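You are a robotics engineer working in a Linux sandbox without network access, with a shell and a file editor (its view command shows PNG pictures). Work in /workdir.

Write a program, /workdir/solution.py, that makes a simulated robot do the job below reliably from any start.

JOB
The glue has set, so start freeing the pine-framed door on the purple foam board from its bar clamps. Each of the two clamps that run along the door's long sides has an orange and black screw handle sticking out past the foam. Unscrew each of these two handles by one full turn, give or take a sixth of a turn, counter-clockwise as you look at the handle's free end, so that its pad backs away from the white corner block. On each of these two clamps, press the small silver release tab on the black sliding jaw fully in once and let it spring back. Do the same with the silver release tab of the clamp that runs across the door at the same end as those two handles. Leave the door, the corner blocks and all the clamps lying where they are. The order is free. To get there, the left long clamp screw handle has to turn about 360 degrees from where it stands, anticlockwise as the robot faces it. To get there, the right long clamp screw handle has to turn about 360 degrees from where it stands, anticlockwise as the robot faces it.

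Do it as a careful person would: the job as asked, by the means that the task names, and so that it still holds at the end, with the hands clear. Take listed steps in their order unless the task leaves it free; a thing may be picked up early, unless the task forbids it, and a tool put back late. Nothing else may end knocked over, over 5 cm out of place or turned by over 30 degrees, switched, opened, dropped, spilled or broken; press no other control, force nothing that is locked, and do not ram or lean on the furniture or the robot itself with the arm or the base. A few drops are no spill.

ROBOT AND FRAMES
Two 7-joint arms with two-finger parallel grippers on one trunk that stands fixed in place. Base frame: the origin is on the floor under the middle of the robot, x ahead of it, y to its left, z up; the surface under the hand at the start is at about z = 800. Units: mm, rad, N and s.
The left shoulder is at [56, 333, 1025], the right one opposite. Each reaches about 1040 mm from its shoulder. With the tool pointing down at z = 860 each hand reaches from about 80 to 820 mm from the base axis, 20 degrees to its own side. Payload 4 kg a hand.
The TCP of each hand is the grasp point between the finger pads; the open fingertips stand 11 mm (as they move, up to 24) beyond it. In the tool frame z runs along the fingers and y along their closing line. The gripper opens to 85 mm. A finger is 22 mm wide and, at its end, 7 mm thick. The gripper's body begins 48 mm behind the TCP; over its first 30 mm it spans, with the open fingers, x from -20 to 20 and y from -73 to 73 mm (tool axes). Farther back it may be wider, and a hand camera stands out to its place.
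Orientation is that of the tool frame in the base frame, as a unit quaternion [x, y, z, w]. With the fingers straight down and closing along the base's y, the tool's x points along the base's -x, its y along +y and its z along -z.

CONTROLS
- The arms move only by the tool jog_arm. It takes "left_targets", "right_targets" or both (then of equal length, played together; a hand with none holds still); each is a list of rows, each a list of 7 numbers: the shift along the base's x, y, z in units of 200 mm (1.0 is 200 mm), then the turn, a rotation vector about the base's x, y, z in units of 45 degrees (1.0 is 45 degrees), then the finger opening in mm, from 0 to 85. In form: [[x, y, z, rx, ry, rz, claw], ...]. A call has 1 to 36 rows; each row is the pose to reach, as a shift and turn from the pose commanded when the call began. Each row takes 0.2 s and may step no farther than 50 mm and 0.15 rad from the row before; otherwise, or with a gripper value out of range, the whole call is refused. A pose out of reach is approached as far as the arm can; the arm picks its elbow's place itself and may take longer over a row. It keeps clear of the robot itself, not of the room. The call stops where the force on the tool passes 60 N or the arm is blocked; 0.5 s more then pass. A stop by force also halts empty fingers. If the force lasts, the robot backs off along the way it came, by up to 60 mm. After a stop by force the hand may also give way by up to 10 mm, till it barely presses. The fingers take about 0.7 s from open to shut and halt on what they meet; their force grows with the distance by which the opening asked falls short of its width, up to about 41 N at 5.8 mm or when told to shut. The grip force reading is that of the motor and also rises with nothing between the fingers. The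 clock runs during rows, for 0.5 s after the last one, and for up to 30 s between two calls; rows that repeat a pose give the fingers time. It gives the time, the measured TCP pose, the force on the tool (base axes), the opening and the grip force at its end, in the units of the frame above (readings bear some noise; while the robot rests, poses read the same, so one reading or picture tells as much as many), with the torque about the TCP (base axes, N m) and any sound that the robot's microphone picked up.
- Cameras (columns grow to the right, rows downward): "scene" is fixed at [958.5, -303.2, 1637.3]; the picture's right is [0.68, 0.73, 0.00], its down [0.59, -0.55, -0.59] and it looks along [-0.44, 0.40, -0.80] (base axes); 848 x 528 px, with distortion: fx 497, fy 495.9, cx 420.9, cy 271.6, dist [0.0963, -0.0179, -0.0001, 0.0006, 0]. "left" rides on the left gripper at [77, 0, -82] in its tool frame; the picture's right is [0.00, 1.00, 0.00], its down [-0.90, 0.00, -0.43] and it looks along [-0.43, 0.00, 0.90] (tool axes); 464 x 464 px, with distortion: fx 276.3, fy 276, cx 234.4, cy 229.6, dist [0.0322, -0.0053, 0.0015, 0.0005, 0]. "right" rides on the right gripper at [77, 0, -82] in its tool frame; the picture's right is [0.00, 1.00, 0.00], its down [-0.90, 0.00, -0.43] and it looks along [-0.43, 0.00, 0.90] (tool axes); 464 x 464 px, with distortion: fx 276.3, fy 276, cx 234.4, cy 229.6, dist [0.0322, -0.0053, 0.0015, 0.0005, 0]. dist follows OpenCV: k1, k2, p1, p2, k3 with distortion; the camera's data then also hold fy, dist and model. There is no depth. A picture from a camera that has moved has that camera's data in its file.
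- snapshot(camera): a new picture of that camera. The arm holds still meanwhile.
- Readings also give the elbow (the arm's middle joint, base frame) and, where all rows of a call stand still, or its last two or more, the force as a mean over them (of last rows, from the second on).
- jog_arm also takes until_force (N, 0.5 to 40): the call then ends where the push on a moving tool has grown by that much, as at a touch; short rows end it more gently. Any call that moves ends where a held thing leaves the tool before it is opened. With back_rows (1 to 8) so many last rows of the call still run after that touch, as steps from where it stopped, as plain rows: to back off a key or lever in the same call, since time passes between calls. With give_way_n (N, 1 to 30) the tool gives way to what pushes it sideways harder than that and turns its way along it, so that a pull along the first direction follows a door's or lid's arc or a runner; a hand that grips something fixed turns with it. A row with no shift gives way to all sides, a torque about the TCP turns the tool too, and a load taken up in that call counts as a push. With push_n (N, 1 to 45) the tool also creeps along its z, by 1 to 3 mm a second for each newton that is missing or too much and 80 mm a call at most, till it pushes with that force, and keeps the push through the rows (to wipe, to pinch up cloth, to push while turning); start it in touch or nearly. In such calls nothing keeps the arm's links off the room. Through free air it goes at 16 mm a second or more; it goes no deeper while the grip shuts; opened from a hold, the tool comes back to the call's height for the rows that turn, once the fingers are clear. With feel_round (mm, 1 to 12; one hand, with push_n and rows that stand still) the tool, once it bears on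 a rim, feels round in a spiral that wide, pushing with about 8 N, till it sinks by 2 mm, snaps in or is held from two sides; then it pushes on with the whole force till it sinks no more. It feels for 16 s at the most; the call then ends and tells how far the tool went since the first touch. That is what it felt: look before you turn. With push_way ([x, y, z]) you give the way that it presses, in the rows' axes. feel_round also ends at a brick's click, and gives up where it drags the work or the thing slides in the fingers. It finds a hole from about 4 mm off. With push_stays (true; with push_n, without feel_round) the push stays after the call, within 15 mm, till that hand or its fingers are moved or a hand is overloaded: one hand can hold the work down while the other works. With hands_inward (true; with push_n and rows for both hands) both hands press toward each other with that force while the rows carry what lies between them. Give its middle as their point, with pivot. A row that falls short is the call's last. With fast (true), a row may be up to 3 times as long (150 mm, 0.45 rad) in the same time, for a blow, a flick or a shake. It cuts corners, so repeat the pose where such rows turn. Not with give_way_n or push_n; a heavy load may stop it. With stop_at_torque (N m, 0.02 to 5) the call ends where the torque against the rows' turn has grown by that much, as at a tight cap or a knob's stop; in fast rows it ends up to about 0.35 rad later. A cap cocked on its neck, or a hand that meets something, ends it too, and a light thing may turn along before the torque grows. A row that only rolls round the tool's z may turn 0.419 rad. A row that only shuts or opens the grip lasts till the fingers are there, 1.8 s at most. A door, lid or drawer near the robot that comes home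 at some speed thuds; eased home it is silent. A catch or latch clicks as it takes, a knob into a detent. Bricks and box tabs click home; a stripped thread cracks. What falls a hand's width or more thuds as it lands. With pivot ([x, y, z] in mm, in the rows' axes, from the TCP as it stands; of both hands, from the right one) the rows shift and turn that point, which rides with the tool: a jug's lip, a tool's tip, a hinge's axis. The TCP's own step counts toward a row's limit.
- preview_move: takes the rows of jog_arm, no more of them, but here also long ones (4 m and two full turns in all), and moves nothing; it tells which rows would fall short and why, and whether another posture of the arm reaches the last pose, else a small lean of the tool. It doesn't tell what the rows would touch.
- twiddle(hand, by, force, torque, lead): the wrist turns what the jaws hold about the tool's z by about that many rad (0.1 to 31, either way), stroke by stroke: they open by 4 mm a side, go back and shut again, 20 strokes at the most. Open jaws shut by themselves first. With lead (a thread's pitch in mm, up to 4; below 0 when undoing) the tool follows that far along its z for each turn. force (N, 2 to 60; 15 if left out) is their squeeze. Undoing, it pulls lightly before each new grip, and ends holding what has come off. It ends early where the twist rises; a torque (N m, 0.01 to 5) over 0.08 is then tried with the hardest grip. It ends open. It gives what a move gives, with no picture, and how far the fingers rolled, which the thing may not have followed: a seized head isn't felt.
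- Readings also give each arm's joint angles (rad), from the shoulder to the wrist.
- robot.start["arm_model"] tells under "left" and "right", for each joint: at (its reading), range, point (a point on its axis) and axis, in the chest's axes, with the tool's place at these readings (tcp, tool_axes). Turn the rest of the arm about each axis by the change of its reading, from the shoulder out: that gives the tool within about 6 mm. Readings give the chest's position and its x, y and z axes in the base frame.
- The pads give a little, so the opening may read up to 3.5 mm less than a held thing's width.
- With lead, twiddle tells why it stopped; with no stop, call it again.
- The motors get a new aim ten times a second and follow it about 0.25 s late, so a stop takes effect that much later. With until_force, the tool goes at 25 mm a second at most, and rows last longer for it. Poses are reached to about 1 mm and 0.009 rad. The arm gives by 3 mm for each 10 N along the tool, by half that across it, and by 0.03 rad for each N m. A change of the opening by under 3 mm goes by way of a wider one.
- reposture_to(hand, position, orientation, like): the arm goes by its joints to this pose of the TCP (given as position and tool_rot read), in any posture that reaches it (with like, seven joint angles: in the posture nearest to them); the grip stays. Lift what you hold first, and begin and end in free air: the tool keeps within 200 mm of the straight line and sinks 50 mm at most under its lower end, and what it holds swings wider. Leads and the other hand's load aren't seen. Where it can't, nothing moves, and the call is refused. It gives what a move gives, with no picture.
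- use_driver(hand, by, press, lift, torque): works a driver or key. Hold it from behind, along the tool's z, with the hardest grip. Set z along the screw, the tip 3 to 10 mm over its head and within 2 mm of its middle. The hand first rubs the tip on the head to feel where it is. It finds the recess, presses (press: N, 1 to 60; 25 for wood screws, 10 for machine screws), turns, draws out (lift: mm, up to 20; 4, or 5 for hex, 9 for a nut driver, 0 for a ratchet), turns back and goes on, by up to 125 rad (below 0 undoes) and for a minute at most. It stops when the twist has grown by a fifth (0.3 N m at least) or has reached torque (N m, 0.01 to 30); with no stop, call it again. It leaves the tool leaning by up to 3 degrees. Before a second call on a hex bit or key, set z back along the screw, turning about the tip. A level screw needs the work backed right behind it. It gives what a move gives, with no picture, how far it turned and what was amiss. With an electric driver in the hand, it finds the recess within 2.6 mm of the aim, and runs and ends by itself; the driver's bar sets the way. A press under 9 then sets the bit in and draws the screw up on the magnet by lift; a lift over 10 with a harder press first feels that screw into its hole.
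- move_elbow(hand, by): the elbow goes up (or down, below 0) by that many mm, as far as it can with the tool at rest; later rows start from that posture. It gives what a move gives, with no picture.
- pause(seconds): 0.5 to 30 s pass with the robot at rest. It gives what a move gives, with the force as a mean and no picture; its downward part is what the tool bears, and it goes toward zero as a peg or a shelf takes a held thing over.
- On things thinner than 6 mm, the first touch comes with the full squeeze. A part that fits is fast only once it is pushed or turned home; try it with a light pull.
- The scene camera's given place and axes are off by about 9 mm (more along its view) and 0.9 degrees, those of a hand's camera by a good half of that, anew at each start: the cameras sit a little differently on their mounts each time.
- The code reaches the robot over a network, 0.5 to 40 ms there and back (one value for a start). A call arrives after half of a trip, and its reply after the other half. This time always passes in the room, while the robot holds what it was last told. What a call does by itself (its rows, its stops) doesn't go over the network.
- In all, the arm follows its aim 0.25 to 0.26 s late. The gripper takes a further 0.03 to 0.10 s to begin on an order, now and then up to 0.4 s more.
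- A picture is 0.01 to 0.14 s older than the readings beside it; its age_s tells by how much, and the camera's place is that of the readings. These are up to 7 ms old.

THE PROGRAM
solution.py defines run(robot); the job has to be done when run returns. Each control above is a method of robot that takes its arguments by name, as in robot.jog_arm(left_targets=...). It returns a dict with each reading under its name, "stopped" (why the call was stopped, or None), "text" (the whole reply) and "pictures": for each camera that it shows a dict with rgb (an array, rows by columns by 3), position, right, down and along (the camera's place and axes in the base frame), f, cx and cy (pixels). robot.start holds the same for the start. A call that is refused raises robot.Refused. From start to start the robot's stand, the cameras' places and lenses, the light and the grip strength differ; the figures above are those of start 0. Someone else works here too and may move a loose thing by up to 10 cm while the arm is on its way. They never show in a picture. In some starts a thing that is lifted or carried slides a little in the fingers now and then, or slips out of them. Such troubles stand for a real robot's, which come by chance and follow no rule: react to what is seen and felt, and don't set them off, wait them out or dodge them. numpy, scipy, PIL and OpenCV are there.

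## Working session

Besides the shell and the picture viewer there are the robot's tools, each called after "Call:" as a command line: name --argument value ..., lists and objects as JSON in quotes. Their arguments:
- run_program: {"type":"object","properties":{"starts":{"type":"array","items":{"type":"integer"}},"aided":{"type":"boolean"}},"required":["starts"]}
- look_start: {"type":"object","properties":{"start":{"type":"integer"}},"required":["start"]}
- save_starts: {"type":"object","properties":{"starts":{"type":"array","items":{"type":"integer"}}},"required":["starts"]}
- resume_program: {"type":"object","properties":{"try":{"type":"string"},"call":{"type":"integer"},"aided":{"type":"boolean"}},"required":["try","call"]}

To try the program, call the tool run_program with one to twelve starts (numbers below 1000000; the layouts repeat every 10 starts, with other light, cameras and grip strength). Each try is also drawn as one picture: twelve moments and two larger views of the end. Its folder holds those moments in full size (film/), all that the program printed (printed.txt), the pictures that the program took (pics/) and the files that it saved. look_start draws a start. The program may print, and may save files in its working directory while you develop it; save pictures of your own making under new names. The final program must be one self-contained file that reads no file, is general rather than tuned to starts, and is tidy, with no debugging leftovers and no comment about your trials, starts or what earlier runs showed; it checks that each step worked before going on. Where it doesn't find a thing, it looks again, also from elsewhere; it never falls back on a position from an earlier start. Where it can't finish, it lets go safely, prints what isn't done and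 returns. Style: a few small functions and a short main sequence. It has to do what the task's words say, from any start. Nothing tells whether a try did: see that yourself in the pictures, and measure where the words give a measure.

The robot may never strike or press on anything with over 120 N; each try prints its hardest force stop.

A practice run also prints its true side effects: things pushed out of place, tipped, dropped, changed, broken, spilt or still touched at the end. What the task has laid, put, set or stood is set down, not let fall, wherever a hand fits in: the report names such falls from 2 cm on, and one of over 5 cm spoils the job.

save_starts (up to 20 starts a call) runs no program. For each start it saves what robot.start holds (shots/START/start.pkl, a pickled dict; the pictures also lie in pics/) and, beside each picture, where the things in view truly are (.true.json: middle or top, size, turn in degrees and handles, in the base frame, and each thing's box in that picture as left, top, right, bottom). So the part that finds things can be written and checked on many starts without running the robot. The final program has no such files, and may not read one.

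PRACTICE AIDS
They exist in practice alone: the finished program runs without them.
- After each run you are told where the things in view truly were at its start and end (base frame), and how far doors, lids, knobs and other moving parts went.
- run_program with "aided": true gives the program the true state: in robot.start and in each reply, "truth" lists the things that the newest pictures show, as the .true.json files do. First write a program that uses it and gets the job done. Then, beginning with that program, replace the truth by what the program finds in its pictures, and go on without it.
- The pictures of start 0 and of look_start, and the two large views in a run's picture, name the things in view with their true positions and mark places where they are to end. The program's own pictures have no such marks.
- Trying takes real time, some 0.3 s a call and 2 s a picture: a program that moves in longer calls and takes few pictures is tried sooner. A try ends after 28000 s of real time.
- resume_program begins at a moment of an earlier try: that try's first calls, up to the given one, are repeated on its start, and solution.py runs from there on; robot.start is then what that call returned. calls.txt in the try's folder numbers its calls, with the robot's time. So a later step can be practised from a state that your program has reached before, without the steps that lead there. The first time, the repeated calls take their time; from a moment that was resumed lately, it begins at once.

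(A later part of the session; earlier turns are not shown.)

```bash
cd /workdir; cat > lib.py <<'EOF'
import numpy as np, cv2, pickle
from scipy.spatial.transform import Rotation as Rot

def unit(v):
    v = np.asarray(v, float)
    return v / np.linalg.norm(v)

def frame(z, y):
    z = unit(z); y = np.asarray(y, float); y = unit(y - z * (y @ z))
    return Rot.from_matrix(np.column_stack([np.cross(y, z), y, z]))

class Arm:
    def __init__(s, robot, name):
        s.robot, s.name = robot, name
        s.take(robot.start); s.claw = 85.0 if s.last[name+'_opening'] > 80 else s.last[name+'_opening']
    def take(s, r):
        s.last = r
        s.p = np.array(r[s.name + '_position'], float)
        s.R = Rot.from_quat(r[s.name + '_tool_rot'])
        s.f = np.array(r[s.name + '_force'], float)
        return r
    def rows(s, p, R, claw, step=40.0, turn=0.13):
        d = np.asarray(p, float) - s.p
        w = (R * s.R.inv()).as_rotvec()
        n = max(1, int(np.ceil(max(np.linalg.norm(d) / step, np.linalg.norm(w) / turn))))
        return [[*(d * k / n / 200), *(w * k / n / (np.pi / 4)), claw] for k in range(1, n + 1)]
    def go(s, p, R=None, claw=None, step=40.0, hold=0, **kw):
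        R = s.R if R is None else R
        s.claw = s.claw if claw is None else claw
        while True:
            rows = s.rows(p, R, s.claw, step)
            last = len(rows) + hold <= 36
            rows = (rows + [rows[-1]] * hold) if last else rows[:30]
            r = s.take(s.robot.jog_arm(**{s.name + '_targets': rows}, **kw))
            if last or r['stopped']:
                return r
    def show(s, tag=''):
        r = s.last; n = s.name
        print(tag, n, 'p', s.p, 'f', r[n+'_force'], 'm', r[n+'_moment'], 'open', r[n+'_opening'], r[n+'_grip_force'], 'q', r[n+'_joint angles'], 'stop', r['stopped'])

CAM_P = np.array([77., 0, -82])
CAM_R = Rot.from_matrix(np.column_stack([[0,1,0],[-0.9027,0,-0.4302],[-0.4302,0,0.9027]]))
def look_pose(target, along, right, dist):
    along = unit(along); right = np.asarray(right, float); right = unit(right - along * (right @ along))
    Rc = Rot.from_matrix(np.column_stack([right, np.cross(along, right), along]))
    R = Rc * CAM_R.inv()
    return np.asarray(target, float) - along * dist - R.apply(CAM_P), R
EOF
cat > mk.sh <<'EOF'
#!/bin/bash
cat lib.py "$1" > solution.py
EOF
chmod +x mk.sh
cat > e1.py <<'EOF'

def run(robot):
    L, R = Arm(robot, 'left'), Arm(robot, 'right')
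    def look(a, target, along, right, dist):
        p, Q = look_pose(target, along, right, dist)
        r = a.go(p, Q); a.show(str(p.round()))
        s = robot.snapshot(camera=a.name)
        print(list(r['pictures']), list(s['pictures']))
    L.go([560, 280, 1000])
    look(L, [700, 270, 853], [0.1, 0, -1], [0, 1, 0], 200)
    look(L, [700, 270, 853], [0.7, 0, -1], [0, 1, 0], 180)
    look(L, [700, 270, 853], [1, 0.3, -0.7], [0, 1, 0], 170)
    L.go([520, 350, 1050], frame([0,0,-1],[0,1,0]))
    look(R, [705, -125, 853], [0.1, 0, -1], [0, 1, 0], 200)
    look(R, [705, -125, 853], [0.7, 0, -1], [0, 1, 0], 180)
    look(R, [705, -125, 853], [1, -0.3, -0.7], [0, 1, 0], 170)
    R.go(R.p+[0,0,60])
    look(R, [790, -190, 840], [0.2, 0, -1], [0, 1, 0], 200)
    look(R, [790, -190, 840], [0.2, 0.7, -1], [-1, 1, 0], 190)
    look(R, [790, -190, 840], [0.1, 1, -0.9], [-1, 0, 0], 190)
    print(R.last['text'])
EOF
./mk.sh e1.py
```

```text
(no output)
```

Call:
run_program --starts '[0]' --aided true

```text
start 0: the program ran to its end; ended at 22 s after 21 calls; force stops 0; side effects: none; picture: runs/002_start0/film.png
truly, at the start (base frame, mm): left long clamp screw handle middle [651.0, 232.0, 852.0], turned to 0.0 degrees (shut -3888.0, open 216.0); right long clamp screw handle middle [656.0, -77.0, 852.0], turned to -0.0 degrees (shut -3024.0, open 1080.0); left long clamp clutch tab middle [689.0, 267.0, 853.0], turned to -0.0 degrees (shut 0.0, open 9.0); right long clamp clutch tab middle [700.0, -127.0, 853.0], turned to -0.0 degrees (shut 0.0, open 9.0); near cross clamp clutch tab middle [795.0, -193.0, 837.0], turned to -0.0 degrees (shut 0.0, open 9.0); steel nail middle [565.0, 660.0, 846.0], slid to 0.0 (shut -12.0, open 20.0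); right long clamp sliding jaw middle [715.0, -142.0, 853.0], slid to 871.4 (shut 68.0, open 1000.0); pine scrap middle [590.0, -280.0, 809.0], turned -20.0 degrees; pine block with nails middle [565.0, 720.0, 819.0], turned -90.0 degrees; copper nail middle [565.0, 790.0, 846.0], slid to 0.0 (shut -12.0, open 20.0); right long clamp swivel pad middle [762.0, -85.0, 852.0], slid to -0.0 (shut -21.0, open 8.0); near cross clamp sliding jaw middle [779.0, -178.0, 837.0], slid to 458.2 (shut 68.0, open 1000.0); near cross clamp middle [799.0, -225.0, 837.0], turned -90.0 degrees; battery pack middle [525.0, -406.0, 826.0], turned -90.0 degrees; corner block middle [834.0, -72.0, 838.0], turned 0.0 degrees; cordless driver middle [618.0, -410.0, 826.0], turned -90.0 degrees
truly, at the end (base frame, mm): left long clamp screw handle middle [651.0, 232.0, 852.0], turned to 0.0 degrees (shut -3888.0, open 216.0); right long clamp screw handle middle [656.0, -77.0, 852.0], turned to -0.0 degrees (shut -3024.0, open 1080.0); left long clamp clutch tab middle [689.0, 267.0, 853.0], turned to -0.0 degrees (shut 0.0, open 9.0); right long clamp clutch tab middle [700.0, -127.0, 853.0], turned to -0.0 degrees (shut 0.0, open 9.0); near cross clamp clutch tab middle [795.0, -193.0, 837.0], turned to -0.0 degrees (shut 0.0, open 9.0); near cross clamp sliding jaw middle [779.0, -178.0, 837.0], slid to 458.2 (shut 68.0, open 1000.0); right long clamp sliding jaw middle [715.0, -142.0, 853.0], slid to 871.4 (shut 68.0, open 1000.0); right long clamp swivel pad middle [762.0, -85.0, 852.0], slid to -0.0 (shut -21.0, open 8.0); near cross clamp swivel pad middle [836.0, -136.0, 837.0], slid to 0.0 (shut -15.0, open 14.0); near cross clamp screw handle middle [836.0, -240.0, 837.0],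 turned to 0.0 degrees (shut -2131.0, open 1973.0); corner block middle [834.0, -72.0, 838.0], turned 0.0 degrees; near cross clamp middle [799.0, -225.0, 837.0], turned -90.0 degrees; long-nose pliers arm middle [898.0, -274.0, 835.0], turned to 0.0 degrees (shut -11.0, open 22.0); torn plastic scrap middle [872.0, -302.0, 826.0], turned -90.0 degrees; long-nose pliers middle [929.0, -310.0, 836.0], turned -119.0 degrees; pine scrap middle [590.0, -280.0, 809.0], turned -20.0 degrees
truly, parts that move: left long clamp screw handle turns from -3888 (shut) to 216 (open) degrees: 0 at the start, 0 to 0 on the way, 0 at the end; right long clamp screw handle turns from -3024 (shut) to 1080 (open) degrees: -0 at the start, -0 to -0 on the way, -0 at the end; left long clamp clutch tab turns from 0 (shut) to 9 (open) degrees: -0 at the start, -0 to -0 on the way, -0 at the end; right long clamp clutch tab turns from 0 (shut) to 9 (open) degrees: -0 at the start, -0 to -0 on the way, -0 at the end; near cross clamp clutch tab turns from 0 (shut) to 9 (open) degrees: -0 at the start, -0 to -0 on the way, -0 at the end; steel nail slides from -12 (shut) to 20 (open) mm: 0 at the start, 0 to 0 on the way, 0 at the end; right long clamp sliding jaw slides from 68 (shut) to 1000 (open) mm: 871.4 at the start, 871.4 to 871.4 on the way, 871.4 at the end; copper nail slides from -12 (shut) to 20 (open) mm: 0 at the start, 0 to 0 on the way, 0 at the end
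0. 949.] left p [673.  273.2 961.9] f [-0.4, -0.4, 0.0] m [0.0, -0.02, 0.01] open 85.1 0.0 q [0.215, 1.15, 1.044, 0.323, -0.934, 2.049, -3.063] stop None
[] ['left']
[686. 270. 932.] left p [685.8 271.8 934.1] f [-0.6, -0.4, -0.4] m [0.03, -0.01, 0.0] open 85.1 0.1 q [0.593, 0.937, 1.159, 1.189, -0.901, 1.344, -2.705] stop None
[] ['left']
[670. 255. 916.] left p [669.  254.4 916.3] f [-0.5, -1.1, 1.2] m [-0.02, -0.01, -0.02] open 85.1 0.1 q [1.004, 0.956, 1.337, 1.667, -1.025, 0.778, -2.752] stop None
[] ['left']
[ 730. -125.  949.] right p [ 654.6 -124.2  966.1] f [0.4, 0.8, 0.5] m [0.0, 0.03, -0.03] open 85.2 0.0 q [0.286, 1.192, -0.298, 0.11, 0.209, 2.047, 2.796] stop None
[] ['right']
[ 691. -125.  932.] right p [ 690.8 -125.2  933. ] f [0.0, 0.1, -0.2] m [0.0, 0.0, 0.01] open 85.2 0.1 q [0.159, 0.866, -0.443, 0.972, 0.435, 1.222, 2.58] stop None
[] ['right']
[ 675. -110.  916.] right p [ 675.3 -110.2  915.4] f [0.5, 0.5, 0.4] m [0.0, -0.02, 0.01] open 85.2 0.1 q [0.456, 0.735, -0.157, 1.368, 0.75, 0.871, 1.977] stop None
[] ['right']
[ 805. -190.  938.] right p [ 749.8 -156.8  954.3] f [-0.6, 0.2, 0.5] m [-0.01, 0.03, 0.02] open 85.2 0.0 q [0.279, 1.222, -0.344, 0.065, 0.44, 1.81, 2.803] stop None
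[] ['right']
[ 797. -216.  925.] right p [ 759.6 -171.5  948.2] f [0.0, -1.0, -0.5] m [0.01, -0.02, 0.0] open 85.2 0.0 q [0.215, 1.232, -0.377, 0.056, 0.377, 1.791, 3.067] stop None
[] ['right']
[ 784. -229.  921.] right p [ 762.  -180.8  943.3] f [0.1, -1.0, -1.0] m [0.0, 0.01, 0.0] open 85.2 0.1 q [0.017, 1.311, -1.815, 0.445, 1.667, 1.777, 3.056] stop None
[] ['right']
clock: 21.9
left_position: [519.4, 349.1, 1048.7]
left_tool_rot: [-0.002, 1.0, 0.001, -0.002]
left_force: [0.6, 0.5, -1.0]
left_moment: [0.0, 0.0, 0.03]
left_opening: 85.1
left_grip_force: 0.1
left_joint angles: [0.702, 0.62, 1.342, 1.417, -0.599, 1.569, -2.55]
left_elbow: [257.3, 179.1, 1361.3]
right_position: [762.0, -180.8, 943.3]
right_tool_rot: [-0.194, 0.979, 0.023, 0.063]
right_force: [0.1, -1.0, -1.0]
right_moment: [0.0, 0.01, 0.0]
right_opening: 85.2
right_grip_force: 0.1
right_joint angles: [0.017, 1.311, -1.815, 0.445, 1.667, 1.777, 3.056]
right_elbow: [465.6, -337.0, 1142.9]
right hand out of reach, approached as far as the arm can: row 3 (row 3: joint 7 at its end (1 is at the shoulder); short by 7.0 mm and 0.14 rad)
right joints allow a turn about the tool's z of: [6.109, 0.0]
chest position: [-0.1, 0.2, 1024.7]
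chest axes: [[1.0, 0.0, 0.0], [0.0, 1.0, 0.0], [0.0, 0.0, 1.0]]
```

```bash
cd /workdir; ls runs/002_start0 runs/002_start0/pics; cat runs/002_start0/calls.txt | cut -c1-150 | head -5; cat > mont.py <<'EOF'
import sys
from PIL import Image, ImageDraw
out, cols, scale = sys.argv[1], int(sys.argv[2]), float(sys.argv[3])
ims=[Image.open(f).convert('RGB') for f in sys.argv[4:]]
ims=[i.resize((int(i.width*scale),int(i.height*scale)),Image.BICUBIC) for i in ims]
w=max(i.width for i in ims);h=max(i.height for i in ims)
W=Image.new('RGB',(w*cols,h*((len(ims)+cols-1)//cols)))
for k,i in enumerate(ims):
    ImageDraw.Draw(i).text((3,3),sys.argv[4+k][-32:],fill=(255,255,0))
    W.paste(i,((k%cols)*w,(k//cols)*h))
W.save(out)
EOF
python3 mont.py v/m.png 3 1.3 $(ls runs/002_start0/pics/*.png | grep -v 000_)
```

```text
runs/002_start0:
calls.txt
film
film.png
pics
printed.txt
solution.py

runs/002_start0/pics:
000_left.json
000_left.png
000_right.json
000_right.png
000_scene.json
000_scene.png
003_left.json
003_left.png
006_left.json
006_left.png
008_left.json
008_left.png
012_right.json
012_right.png
014_right.json
014_right.png
016_right.json
016_right.png
020_right.json
020_right.png
022_right.json
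022_right.png
024_right.json
024_right.png
1 2.8 s jog_arm
2 5.0 s jog_arm
3 5.0 s snapshot
4 6.5 s jog_arm
5 6.5 s snapshot
```

View /workdir/v/m.png

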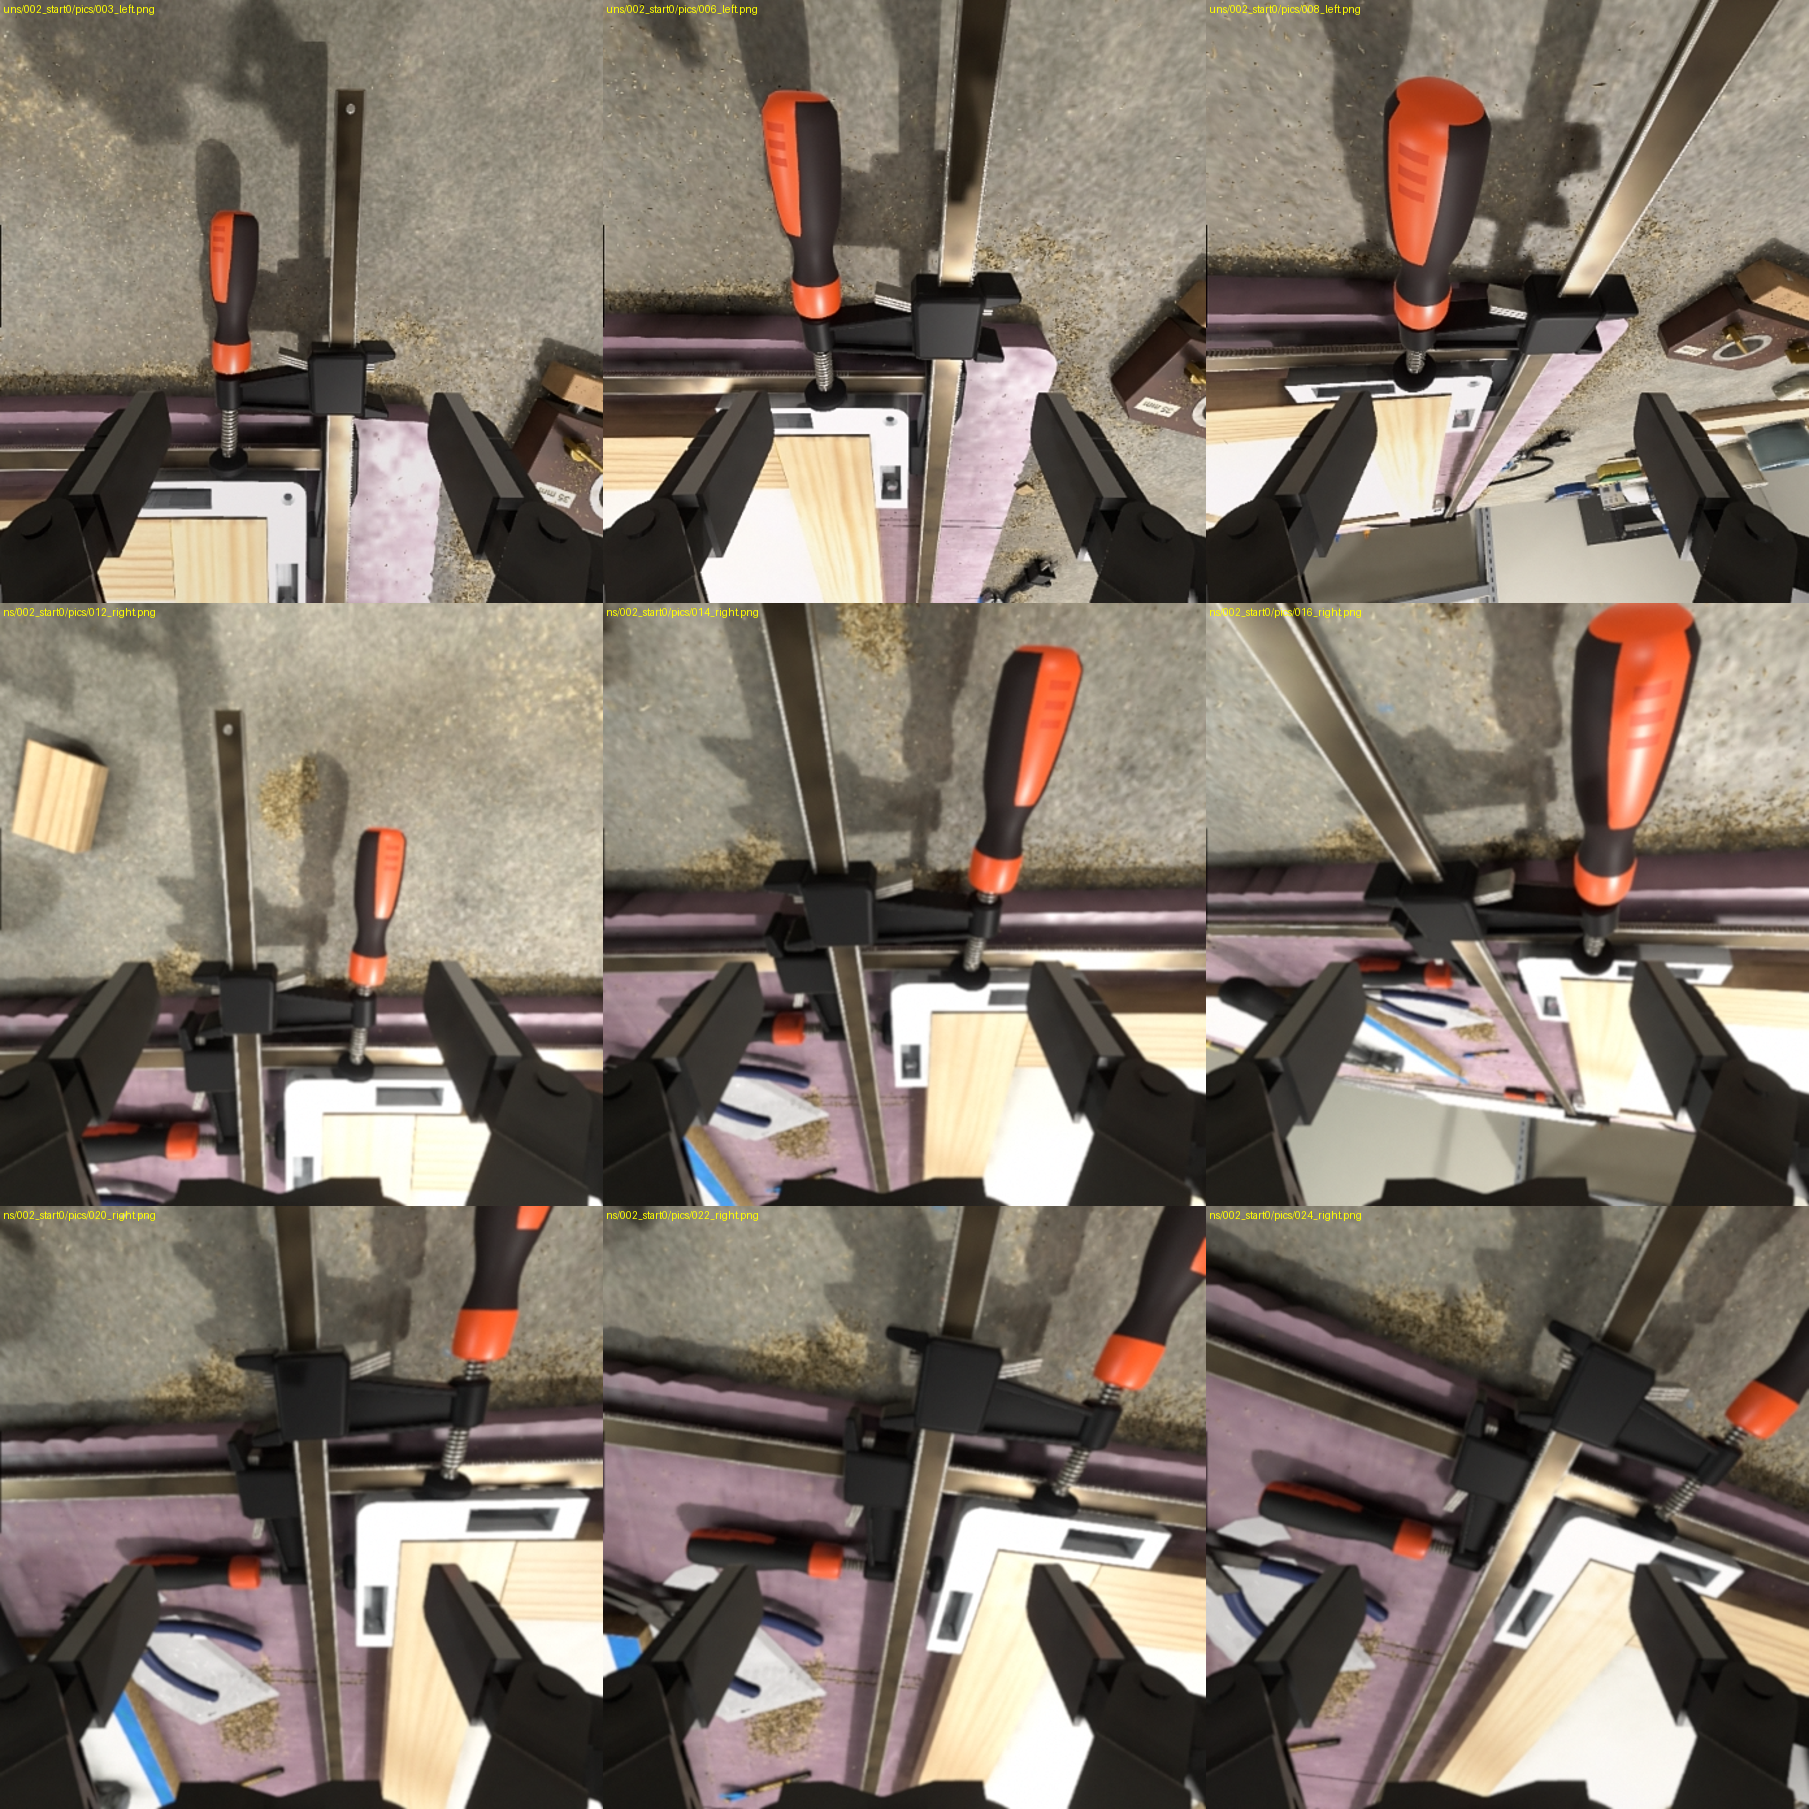

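```bash
cd /workdir; cat > vis.py <<'EOF'
import numpy as np, cv2, json, glob, itertools
from scipy.spatial.transform import Rotation as Rot
from scipy.optimize import least_squares
from PIL import Image

def load(path):
    d = json.load(open(path.replace('.png', '.json')))
    d['rgb'] = np.array(Image.open(path).convert('RGB'))
    return d

class View:
    def __init__(s, pic):
        s.rgb = np.ascontiguousarray(pic['rgb'])
        s.K = np.array([[pic['f'], 0, pic['cx']], [0, pic.get('fy', pic['f']), pic['cy']], [0, 0, 1.]])
        s.dist = np.array(pic.get('dist', np.zeros(5)), float)
        s.R0 = Rot.from_matrix(np.column_stack([pic['right'], pic['down'], pic['along']])).as_matrix()
        s.p0 = np.array(pic['position'], float)
        s.mount(np.zeros(6))
    def mount(s, m):
        s.R = s.R0 @ Rot.from_rotvec(m[:3]).as_matrix(); s.p = s.p0 + s.R0 @ m[3:6]
    def norm(s, px):
        n = cv2.undistortPoints(np.asarray(px, float).reshape(-1, 1, 2), s.K, s.dist).reshape(-1, 2)
        return np.column_stack([n, np.ones(len(n))])
    def rays(s, px):
        d = s.norm(px) @ s.R.T
        return d / np.linalg.norm(d, axis=1, keepdims=True)
    def on_level(s, px, z):
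        d = s.rays(px)
        return s.p + d * ((z - s.p[2]) / d[:, 2])[:, None]
    def project(s, P):
        P = np.asarray(P, float)
        c = (P.reshape(-1, 3) - s.p) @ s.R
        zc = np.maximum(c[:, 2], 1e-3)
        x, y = c[:, 0] / zc, c[:, 1] / zc
        r2 = np.minimum(x * x + y * y, 2.5)
        k1, k2, p1, p2, k3 = s.dist
        g = 1 + r2 * (k1 + r2 * (k2 + r2 * k3))
        u = x * g + 2 * p1 * x * y + p2 * (r2 + 2 * x * x)
        v = y * g + p1 * (r2 + 2 * y * y) + 2 * p2 * x * y
        return np.column_stack([u * s.K[0, 0] + s.K[0, 2], v * s.K[1, 1] + s.K[1, 2]]).reshape(P.shape[:-1] + (2,))
    def ortho(s, x0, x1, y0, y1, z, res):
        X, Y = np.meshgrid(np.arange(x0, x1, res), np.arange(y0, y1, res), indexing='ij')
        uv = s.project(np.stack([X, Y, np.full_like(X, z)], -1)).astype(np.float32)
        return cv2.remap(s.rgb, uv[..., 0], uv[..., 1], cv2.INTER_CUBIC)

def midpoints(p, d, q, e):
    w = q - p; b = (d * e).sum(1); dw = (d * w).sum(1); ew = (e * w).sum(1)
    den = np.maximum(1 - b * b, 1e-9)
    s = (dw - b * ew) / den; t = (b * dw - ew) / den
    n = np.cross(d, e); n /= np.linalg.norm(n, axis=1, keepdims=True)
    return (p + d * s[:, None] + q + e * t[:, None]) / 2, (w * n).sum(1), s, t

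def calibrate(views, verbose=True):
    sift = cv2.SIFT_create(3000, contrastThreshold=0.015)
    F = []
    for v in views:
        g = cv2.cvtColor(v.rgb, cv2.COLOR_RGB2GRAY)
        k, d = sift.detectAndCompute(g, None)
        F.append((np.array([a.pt for a in k]) - 0.25, d))
    I, J, A, B = [], [], [], []
    for i, j in itertools.combinations(range(len(views)), 2):
        m = [a for a, b in cv2.BFMatcher().knnMatch(F[i][1], F[j][1], k=2) if a.distance < 0.75 * b.distance]
        if len(m) < 5: continue
        a = F[i][0][[x.queryIdx for x in m]]; b = F[j][0][[x.trainIdx for x in m]]
        P, gap, s, t = midpoints(views[i].p, views[i].rays(a), views[j].p, views[j].rays(b))
        ok = (np.abs(gap) < 15) & (s > 100) & (t > 100) & (s < 800) & (np.linalg.norm(a - b, axis=1) > 3)
        if verbose: print(i, j, len(m), ok.sum())
        I += [i] * ok.sum(); J += [j] * ok.sum(); A.append(views[i].norm(a)[ok]); B.append(views[j].norm(b)[ok])
    I, J, A, B = np.array(I), np.array(J), np.vstack(A), np.vstack(B)
    A /= np.linalg.norm(A, axis=1, keepdims=True); B /= np.linalg.norm(B, axis=1, keepdims=True)
    def geo(m):
        for v in views: v.mount(m)
        R = np.array([v.R for v in views]); p = np.array([v.p for v in views])
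        return midpoints(p[I], np.einsum('nij,nj->ni', R[I], A), p[J], np.einsum('nij,nj->ni', R[J], B))
    def res(m):
        P, gap, s, t = geo(m)
        return np.r_[gap / np.hypot(s, t) * 276, m[:3] / 0.01 * .3, m[3:] / 5 * .3]
    m = np.zeros(6)
    for fs in (3, 1, 0.4):
        r = least_squares(res, m, loss='cauchy', f_scale=fs, x_scale=[.01] * 3 + [3] * 3); m = r.x
    e = np.abs(res(m)[:-6])
    if verbose:
        print('mount', np.degrees(m[:3]).round(2), m[3:].round(2), 'n', len(e), 'med', np.median(e), 'inl', (e < 1).mean())
        print('sd', (np.sqrt(np.diag(np.linalg.inv(r.jac.T @ r.jac))) * .3 * [57.3,57.3,57.3,1,1,1]).round(2))
    return m, geo(m)[0][e < 1]
EOF
python3 -c "
from vis import *
for h in ('left','right'):
    V=[View(load(f)) for f in sorted(glob.glob(f'runs/002_start0/pics/*_{h}.png'))]
    m,P=calibrate(V)
    z=P[:,2]; print(np.median(z[(z>790)&(z<812)]), np.histogram(z,np.arange(790,870,4))[0])
    np.save(f'm_{h}.npy',m)
" | tail -32
```

```text
0 3 22 0
1 2 317 284
1 3 43 21
2 3 129 83
mount [ 3.28 -0.46  0.3 ] [ 30.   -22.83 -26.7 ] n 389 med 0.09927337145765912 inl 0.9254498714652957
sd [0.19 0.07 0.05 5.46 4.49 4.39]
795.6762978940301 [1 0 1 0 0 0 0 0 5 0 0 0 2 3 0 1 0 0 0]
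0 1 172 140
0 2 63 39
0 3 32 9
0 4 47 12
0 5 52 16
0 6 31 5
1 2 257 231
1 3 48 23
1 4 94 65
1 5 72 39
1 6 54 13
2 3 129 85
2 4 134 108
2 5 137 89
2 6 78 42
3 4 52 22
3 5 51 17
3 6 52 9
4 5 299 268
4 6 120 91
5 6 251 214
mount [-0.26  0.38  0.14] [3.76 5.09 3.32] n 1537 med 0.22893593103449267 inl 0.911515940143136
sd [0.04 0.04 0.03 0.18 0.27 0.14]
801.2887383763147 [  4  30 545 357  78  11   4  10  32  45  37  15  23  37  24  39  48  28
  17]
```

```bash
cd /workdir; cat > o1.py <<'EOF'
from vis import *
from PIL import ImageDraw
m=np.load('m_right.npy')
def panel(f,x0,x1,y0,y1,z,res=0.2):
    v=View(load(f)); v.mount(m)
    o=v.ortho(x0,x1,y0,y1,z,res)
    o=(255*(o/255.)**0.55).astype(np.uint8)
    im=Image.fromarray(o); d=ImageDraw.Draw(im)
    for x in range(int(np.ceil(x0/10))*10,x1,10):
        d.line([(0,(x-x0)/res),(8,(x-x0)/res)],fill=(0,255,0)); d.text((10,(x-x0)/res-5),str(x),fill=(0,255,0))
        for y in range(int(np.ceil(y0/10))*10,y1,10): d.ellipse([(y-y0)/res-1,(x-x0)/res-1,(y-y0)/res+1,(x-x0)/res+1],fill=(0,255,255))
    for y in range(int(np.ceil(y0/10))*10,y1,10):
        d.text(((y-y0)/res-10,2),str(y),fill=(0,255,0))
    return im
r='runs/002_start0/pics/'
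a=panel(r+'020_right.png',660,780,-200,-60,861); b=panel(r+'014_right.png',660,780,-200,-60,861)
c=panel(r+'020_right.png',735,855,-260,-120,845); d=panel(r+'024_right.png',735,855,-260,-120,845)
W=Image.new('RGB',(1400,1200))
for k,i in enumerate((a,b,c,d)): W.paste(i,((k%2)*700,(k//2)*600))
W.save('v/m.png')
EOF
python3 o1.py
```

```text
(no output)
```

View /workdir/v/m.png

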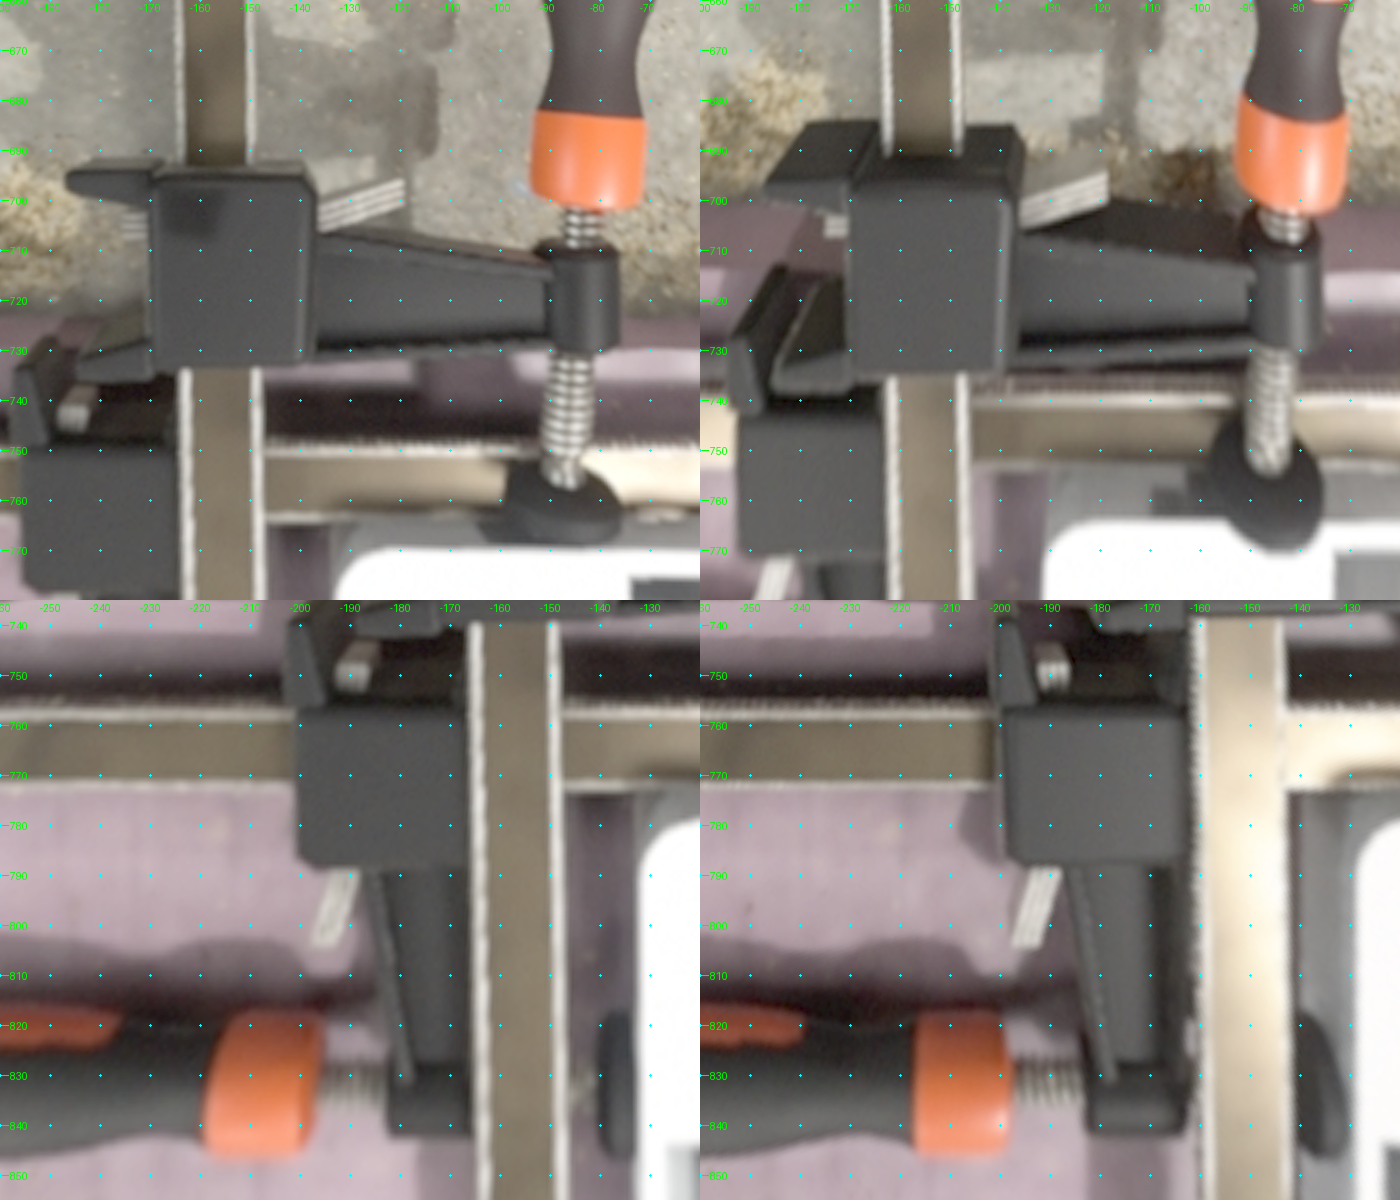

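```bash
cd /workdir; cat > e2.py <<'EOF'

UP = np.array([0, 0, 1.])
def now(r, key):
    return [t['now'] for t in r.get('truth', []) if key in t['name']]

def run(robot):
    np.set_printoptions(precision=1, suppress=True)
    L, R = Arm(robot, 'left'), Arm(robot, 'right')
    def press(a, tip, way, Q, key):
        z = Q.apply([0, 0, 1])
        p = np.array(tip) - 24.5 * z
        a.go(p + [0, 0, 70], Q, claw=0); a.go(p + [0, 0, 70], Q, hold=2); a.show('above')
        a.go(p, Q, step=10, until_force=5); a.go(p, Q, hold=2); a.show('down'); print(p)
        s = robot.snapshot(camera=a.name)
        p0 = a.p.copy()
        for k in range(22):
            row = [*(np.array(way) * 1.0 / 200), 0, 0, 0, 0]
            r = a.take(robot.jog_arm(**{a.name + '_targets': [row] * 4}))
            print(k + 1, a.p - p0, a.f, r[a.name + '_moment'], r['stopped'], now(r, key), [l for l in r['text'].split('\n') if 'sound' in l or 'hear' in l])
            if -a.f @ way > 30: break
        s = robot.snapshot(camera=a.name)
        print(now(s, key), now(s, 'sliding'))
        a.go(p, Q, step=5)
        a.go(p + [0, 0, 100], Q)
    t = np.radians(15)
    zt = [np.sin(t), 0, -np.cos(t)]
    L.go([560, 280, 1000])
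    press(L, [669, 261, 849], np.array([1., 0, 0]), frame(zt, [0, 1, 0]), 'left long clamp clutch')
    L.go([500, 400, 1050], frame([0, 0, -1], [0, 1, 0]))
    press(R, [680, -121, 849], np.array([1., 0, 0]), frame(zt, [0, 1, 0]), 'right long clamp clutch')
    press(R, [806, -213, 833], np.array([0, 1., 0]), frame(zt, [1, 0, 0]), 'cross clamp clutch')
    print(R.last['text'])
EOF
./mk.sh e2.py
```

```text
(no output)
```

Call:
run_program --starts '[0]' --aided true

```text
start 0: the program ran to its end; ended at 125 s after 92 calls; force stops 0; side effects: none; picture: runs/003_start0/film.png
truly, at the start (base frame, mm): left long clamp screw handle middle [651.0, 232.0, 852.0], turned to 0.0 degrees (shut -3888.0, open 216.0); right long clamp screw handle middle [656.0, -77.0, 852.0], turned to -0.0 degrees (shut -3024.0, open 1080.0); left long clamp clutch tab middle [689.0, 267.0, 853.0], turned to -0.0 degrees (shut 0.0, open 9.0); right long clamp clutch tab middle [700.0, -127.0, 853.0], turned to -0.0 degrees (shut 0.0, open 9.0); near cross clamp clutch tab middle [795.0, -193.0, 837.0], turned to -0.0 degrees (shut 0.0, open 9.0); steel nail middle [565.0, 660.0, 846.0], slid to 0.0 (shut -12.0, open 20.0); right long clamp sliding jaw middle [715.0, -142.0, 853.0], slid to 871.4 (shut 68.0, open 1000.0); pine scrap middle [590.0, -280.0, 809.0], turned -20.0 degrees; pine block with nails middle [565.0, 720.0, 819.0], turned -90.0 degrees; copper nail middle [565.0, 790.0, 846.0], slid to 0.0 (shut -12.0, open 20.0); right long clamp swivel pad middle [762.0, -85.0, 852.0], slid to -0.0 (shut -21.0, open 8.0); near cross clamp sliding jaw middle [779.0, -178.0, 837.0], slid to 458.2 (shut 68.0, open 1000.0); near cross clamp middle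 [799.0, -225.0, 837.0], turned -90.0 degrees; battery pack middle [525.0, -406.0, 826.0], turned -90.0 degrees; corner block middle [834.0, -72.0, 838.0], turned 0.0 degrees; cordless driver middle [618.0, -410.0, 826.0], turned -90.0 degrees
truly, at the end (base frame, mm): left long clamp screw handle middle [664.0, 233.0, 852.0], turned to -0.0 degrees (shut -3888.0, open 216.0); right long clamp screw handle middle [661.0, -75.0, 852.0], turned to -0.0 degrees (shut -3024.0, open 1080.0); left long clamp clutch tab middle [702.0, 268.0, 853.0], turned to -0.0 degrees (shut 0.0, open 9.0); right long clamp clutch tab middle [705.0, -126.0, 853.0], turned to -0.0 degrees (shut 0.0, open 9.0); near cross clamp clutch tab middle [796.0, -191.0, 837.0], turned to -0.0 degrees (shut 0.0, open 9.0); near cross clamp sliding jaw middle [780.0, -177.0, 837.0], slid to 457.5 (shut 68.0, open 1000.0); near cross clamp screw handle middle [837.0, -239.0, 837.0], turned to -0.0 degrees (shut -2131.0, open 1973.0); near cross clamp swivel pad middle [837.0, -135.0, 837.0], slid to -0.0 (shut -15.0, open 14.0); right long clamp sliding jaw middle [720.0, -140.0, 853.0], slid to 867.4 (shut 68.0, open 1000.0); right long clamp swivel pad middle [767.0, -83.0, 852.0], slid to 0.0 (shut -21.0, open 8.0); long-nose pliers arm middle [894.0, -274.0, 831.0], turned to 0.1 degrees (shut -11.0, open 22.0); corner block middle [835.0, -71.0, 838.0], turned 0.0 degrees; torn plastic scrap middle [872.0, -302.0, 826.0], turned -90.0 degrees; long-nose pliers middle [927.0, -309.0, 837.0], turned -117.0 degrees; near cross clamp middle [800.0, -224.0, 837.0], turned -90.0 degrees; sealed bag of spacer balls middle [963.0, -286.0, 828.0], turned -147.0 degrees
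truly, parts that move: left long clamp screw handle turns from -3888 (shut) to 216 (open) degrees: 0 at the start, 0 to 0 on the way, -0 at the end; right long clamp screw handle turns from -3024 (shut) to 1080 (open) degrees: -0 at the start, -0 to -0 on the way, -0 at the end; left long clamp clutch tab turns from 0 (shut) to 9 (open) degrees: -0 at the start, -0 to 2.8 on the way, -0 at the end; right long clamp clutch tab turns from 0 (shut) to 9 (open) degrees: -0 at the start, -0 to 9 on the way, -0 at the end; near cross clamp clutch tab turns from 0 (shut) to 9 (open) degrees: -0 at the start, -0 to 9 on the way, -0 at the end; steel nail slides from -12 (shut) to 20 (open) mm: 0 at the start, 0 to 0 on the way, 0 at the end; right long clamp sliding jaw slides from 68 (shut) to 1000 (open) mm: 871.4 at the start, 867.1 to 871.4 on the way, 867.4 at the end; copper nail slides from -12 (shut) to 20 (open) mm: 0 at the start, 0 to 0 on the way, 0 at the end
, 0.1, 0.0] m [0.0, -0.02, -0.01] open 0.0 29.1 q [0.112, 1.072, -0.208, 0.742, 0.264, 1.094, 1.283] stop None
[ 799.7 -213.   856.7]
1 [0.  0.  0.1] [-0.3 -0.7  0.7] [0.0, -0.02, -0.03] None [-0.0] []
2 [-0.2  1.3  0.1] [-0.5  0.  -0.2] [-0.01, -0.03, 0.0] None [-0.0] []
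3 [-0.9  2.  -0.9] [-0.3  0.4  0.6] [0.02, 0.0, 0.01] None [-0.0] []
4 [-0.3  2.8 -0.9] [ 0.4 -0.7 -0.3] [0.0, -0.02, -0.05] None [-0.0] []
5 [-0.3  3.1 -0.7] [-0.9 -2.3  1.1] [-0.02, 0.0, -0.01] None [-0.0] []
6 [-0.3  3.2 -0.7] [ 0.8 -3.7  0.1] [-0.08, 0.0, -0.02] None [-0.0] []
7 [-0.3  3.3 -0.7] [-0.5 -4.   0.7] [-0.06, 0.01, 0.0] None [-0.0] []
8 [-0.3  3.6 -0.7] [-1.4 -4.4  0.5] [-0.05, 0.04, 0.0] None [0.5] []
9 [-0.2  4.5 -0.7] [ 0.2 -4.2  0.2] [-0.11, -0.01, -0.04] None [1.3] []
10 [ 0.   5.5 -0.6] [-0.2 -5.8  1.1] [-0.11, -0.01, -0.06] None [2.5] []
11 [ 0.   5.5 -0.6] [-0.2 -5.8  0. ] [-0.06, 0.0, -0.03] None [2.4] []
12 [ 0.   6.3 -0.9] [ 0.3 -6.4  0. ] [-0.1, 0.0, -0.01] None [3.4] []
13 [-0.1  6.3 -0.9] [ 1.7 -6.6  0.1] [-0.12, -0.01, -0.02] None [3.4] []
14 [ 0.1  7.4 -0.7] [-0.4 -6.8 -0.5] [-0.11, -0.01, -0.05] None [4.2] []
15 [ 0.1  7.8 -0.7] [ 0.4 -6.3 -0.4] [-0.04, -0.02, -0.05] None [4.5] []
16 [ 0.1  8.9 -0.8] [ 0.5 -6.8  1. ] [-0.12, 0.02, -0.04] None [5.5] ['heard: click']
17 [ 0.2  9.5 -0.5] [ 0.8 -7.9  0.1] [-0.16, 0.06, -0.06] None [6.3] []
18 [ 0.  10.3 -0.7] [-0.7 -8.9  0.5] [-0.14, -0.03, -0.03] None [7.1] []
19 [ 0.1 10.8 -0.7] [-0.6 -9.   0.7] [-0.13, 0.01, -0.04] None [7.5] []
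20 [ 0.3 11.2 -0.6] [-0.8 -9.   0.2] [-0.09, 0.01, -0.06] None [7.8] []
21 [ 0.2 11.6 -0.6] [ 0.9 -8.5  0.5] [-0.19, -0.02, -0.04] None [8.1] []
22 [ 0.3 12.4 -0.5] [ -1.7 -10.1  -0.7] [-0.17, 0.03, -0.05] None [9.0] []
[9.0] [457.6, 867.3]
clock: 124.6
left_position: [500.1, 398.2, 1049.5]
left_tool_rot: [0.001, 1.0, 0.0, 0.001]
left_force: [0.5, 0.2, 0.6]
left_moment: [0.0, -0.02, 0.04]
left_opening: 0.0
left_grip_force: 30.9
left_joint angles: [0.339, 0.377, 0.731, 1.463, -0.253, 1.398, -2.74]
left_elbow: [209.6, 284.9, 1415.0]
right_position: [798.9, -208.8, 957.7]
right_tool_rot: [0.699, 0.704, 0.096, 0.088]
right_force: [0.2, 0.0, 0.7]
right_moment: [0.03, -0.01, -0.02]
right_opening: 0.0
right_grip_force: 29.4
right_joint angles: [0.12, 1.018, -0.227, 0.539, 0.243, 1.34, 1.337]
right_elbow: [416.2, -295.2, 1247.8]
right joints allow a turn about the tool's z of: [4.538, -1.745]
chest position: [-0.1, 0.2, 1024.7]
chest axes: [[1.0, 0.0, 0.0], [0.0, 1.0, 0.0], [0.0, 0.0, 1.0]]
```

```bash
cd /workdir; head -52 runs/003_start0/printed.txt | cut -c1-170; python3 mont.py v/m.png 3 1 $(ls runs/003_start0/pics/*.png | grep -v 000_)
```

```text
above left p [662.4 260.5 944. ] f [0.4, 0.1, -0.5] m [0.0, 0.0, 0.01] open 0.0 30.2 q [0.476, 0.651, 0.613, 1.403, -0.445, 0.948, -2.936] stop None
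down left p [663.1 260.9 873.2] f [0.6, 0.6, 0.2] m [0.01, -0.02, 0.0] open 0.0 30.8 q [0.452, 0.733, 0.562, 1.497, -0.513, 0.778, -2.875] stop None
[662.7 261.  872.7]
1 [0.5 0.9 0.1] [-0.4 -0.4 -0.6] [0.0, 0.03, -0.04] None [-0.0] []
2 [1.4 0.4 0.2] [-0.3  0.4  0. ] [0.01, 0.01, 0.0] None [-0.0] []
3 [2.7 0.4 0.1] [-0.1 -0.2  0.7] [0.02, 0.01, 0.0] None [-0.0] []
4 [ 3.5  0.9 -0.5] [ 0.3 -0.2 -0.5] [-0.01, -0.06, 0.03] None [-0.0] []
5 [ 3.9  0.5 -0.5] [-2.6  0.4  0.8] [0.0, 0.03, 0.0] None [-0.0] []
6 [ 4.3  0.4 -0.5] [-2.2  0.3  1. ] [0.02, 0.04, 0.01] None [-0.0] []
7 [ 4.8  0.4 -0.4] [-3.7  0.2 -0.7] [0.0, 0.07, -0.04] None [-0.0] []
8 [ 5.2  0.3 -0.6] [-5.2  0.3  0.7] [0.0, 0.08, 0.0] None [0.0] []
9 [ 5.7  0.3 -0.6] [-4.  -0.3  2.3] [0.01, 0.06, -0.03] None [0.1] []
10 [ 8.5  0.3 -0.9] [-3.   0.9  1.1] [0.02, 0.03, 0.02] None [-0.0] []
11 [ 9.7  0.4 -1. ] [-2.4  0.1 -0.4] [0.01, 0.08, -0.06] None [-0.0] []
12 [10.   0.4 -1. ] [-2.8  0.6  0.8] [0.01, 0.06, 0.0] None [-0.0] []
13 [11.4  0.4 -0.9] [-3.2 -0.1 -0.1] [-0.03, 0.06, -0.01] None [-0.0] []
14 [11.9  0.5 -1. ] [-3.9 -0.8  1.4] [-0.05, 0.06, 0.01] None [-0.0] []
15 [12.3  0.2 -1.1] [-4.8 -0.8  1.3] [-0.01, 0.06, -0.04] None [-0.0] []
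16 [14.1  0.3 -1. ] [-2.2 -0.4  0.6] [-0.03, 0.06, -0.03] None [-0.0] []
17 [15.4  0.6 -1. ] [-3.3 -0.3 -0.7] [-0.01, 0.08, -0.01] None [-0.0] []
18 [16.4  0.3 -0.9] [-4.4  0.1  1.9] [0.0, 0.07, 0.01] None [0.5] []
19 [16.8  0.2 -0.8] [-4.6 -0.5 -0.8] [0.0, 0.12, -0.03] None [0.8] []
20 [17.   0.5 -1. ] [-5.  -1.6  0.1] [-0.05, 0.12, 0.0] None [0.8] []
21 [17.9  0.4 -1.1] [-5.7 -0.6  0.5] [-0.02, 0.07, -0.03] None [1.8] []
22 [19.   0.2 -1.1] [-6.   0.4  0.9] [0.01, 0.08, -0.02] None [2.8] []
[2.8] [865.2, 871.4, 458.2]
above right p [ 674.2 -121.1  941.7] f [0.7, -0.1, 0.0] m [0.02, 0.0, 0.01] open 0.0 29.1 q [0.122, 0.771, -0.51, 1.176, 0.532, 1.065, 2.466] stop None
down right p [ 674.  -121.3  873.9] f [0.6, -0.5, -0.1] m [0.03, 0.01, -0.04] open 0.0 29.2 q [0.133, 0.838, -0.471, 1.276, 0.583, 0.911, 2.396] stop None
[ 673.7 -121.   872.7]
1 [ 1.6  0.  -0.9] [ 0.   0.6 -0.4] [-0.01, -0.04, -0.01] None [-0.0] []
2 [ 1.6  0.  -0.9] [ 0.1  0.  -0.3] [0.02, -0.01, -0.05] None [-0.0] []
3 [ 2.4 -1.  -0.9] [0.  0.4 0.2] [0.02, 0.02, -0.01] None [-0.0] []
4 [ 4.1 -0.7 -1.3] [-1.6 -0.4  0.3] [0.03, 0.02, 0.02] None [-0.0] []
5 [ 4.4 -0.7 -1.3] [-2.8  0.4  1.1] [0.03, 0.05, 0.04] None [-0.0] []
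6 [ 4.6 -0.3 -1.1] [-3.   1.2 -1.1] [-0.01, 0.09, 0.0] None [-0.0] []
7 [ 5.8 -0.5 -1. ] [-2.9 -0.7 -0.3] [-0.04, 0.06, 0.04] None [-0.0] []
8 [ 7.4 -0.4 -0.9] [-3.2  1.   0. ] [0.04, 0.08, 0.01] None [-0.0] []
9 [ 7.7 -0.4 -0.9] [-3.2  0.7 -0.9] [0.02, 0.08, 0.02] None [-0.0] []
10 [ 8.5 -0.4 -0.8] [-4.9 -0.4  0.2] [0.01, 0.08, 0.01] None [0.2] []
11 [ 9.5 -0.3 -0.8] [-4.6 -0.5 -0.5] [-0.02, 0.13, 0.03] None [0.9] []
12 [ 9.9 -0.2 -0.8] [-4.5  0.  -0.5] [-0.01, 0.12, 0.06] None [1.5] []
13 [10.6 -0.1 -0.9] [-5.6 -0.6  1.1] [-0.02, 0.09, 0.0] None [2.1] []
14 [11.6  0.3 -0.9] [-5.9 -0.4  2.2] [0.04, 0.09, 0.01] None [3.0] []
15 [12.2  0.4 -1.1] [-5.9  0.8  0.5] [0.01, 0.11, 0.03] None [3.6] []
16 [13.2  0.2 -0.9] [-7.3  0.5  1.1] [0.02, 0.14, 0.03] None [4.5] []
17 [13.7  0.2 -0.9] [-7.6 -0.4  1.7] [0.0, 0.15, 0.01] None [5.0] []
18 [14.3  0.5 -0.9] [-7.   0.7  1.4] [0.02, 0.11, -0.01] None [5.6] ['heard: click']
19 [15.1  0.5 -0.9] [-8.6 -0.7  0.2] [0.01, 0.19, 0.05] None [6.6] []
20 [15.9  0.6 -0.7] [-9.  -0.3  2. ] [-0.05, 0.15, 0.02] None [7.5] []
21 [17.   0.5 -0.9] [-8.9 -0.4  2.9] [-0.02, 0.15, 0.01] None [8.2] []
22 [17.6  0.7 -0.7] [-10.6   0.1   1.7] [-0.02, 0.13, 0.04] None [9.0] []
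[9.0] [867.1, 458.2]
```

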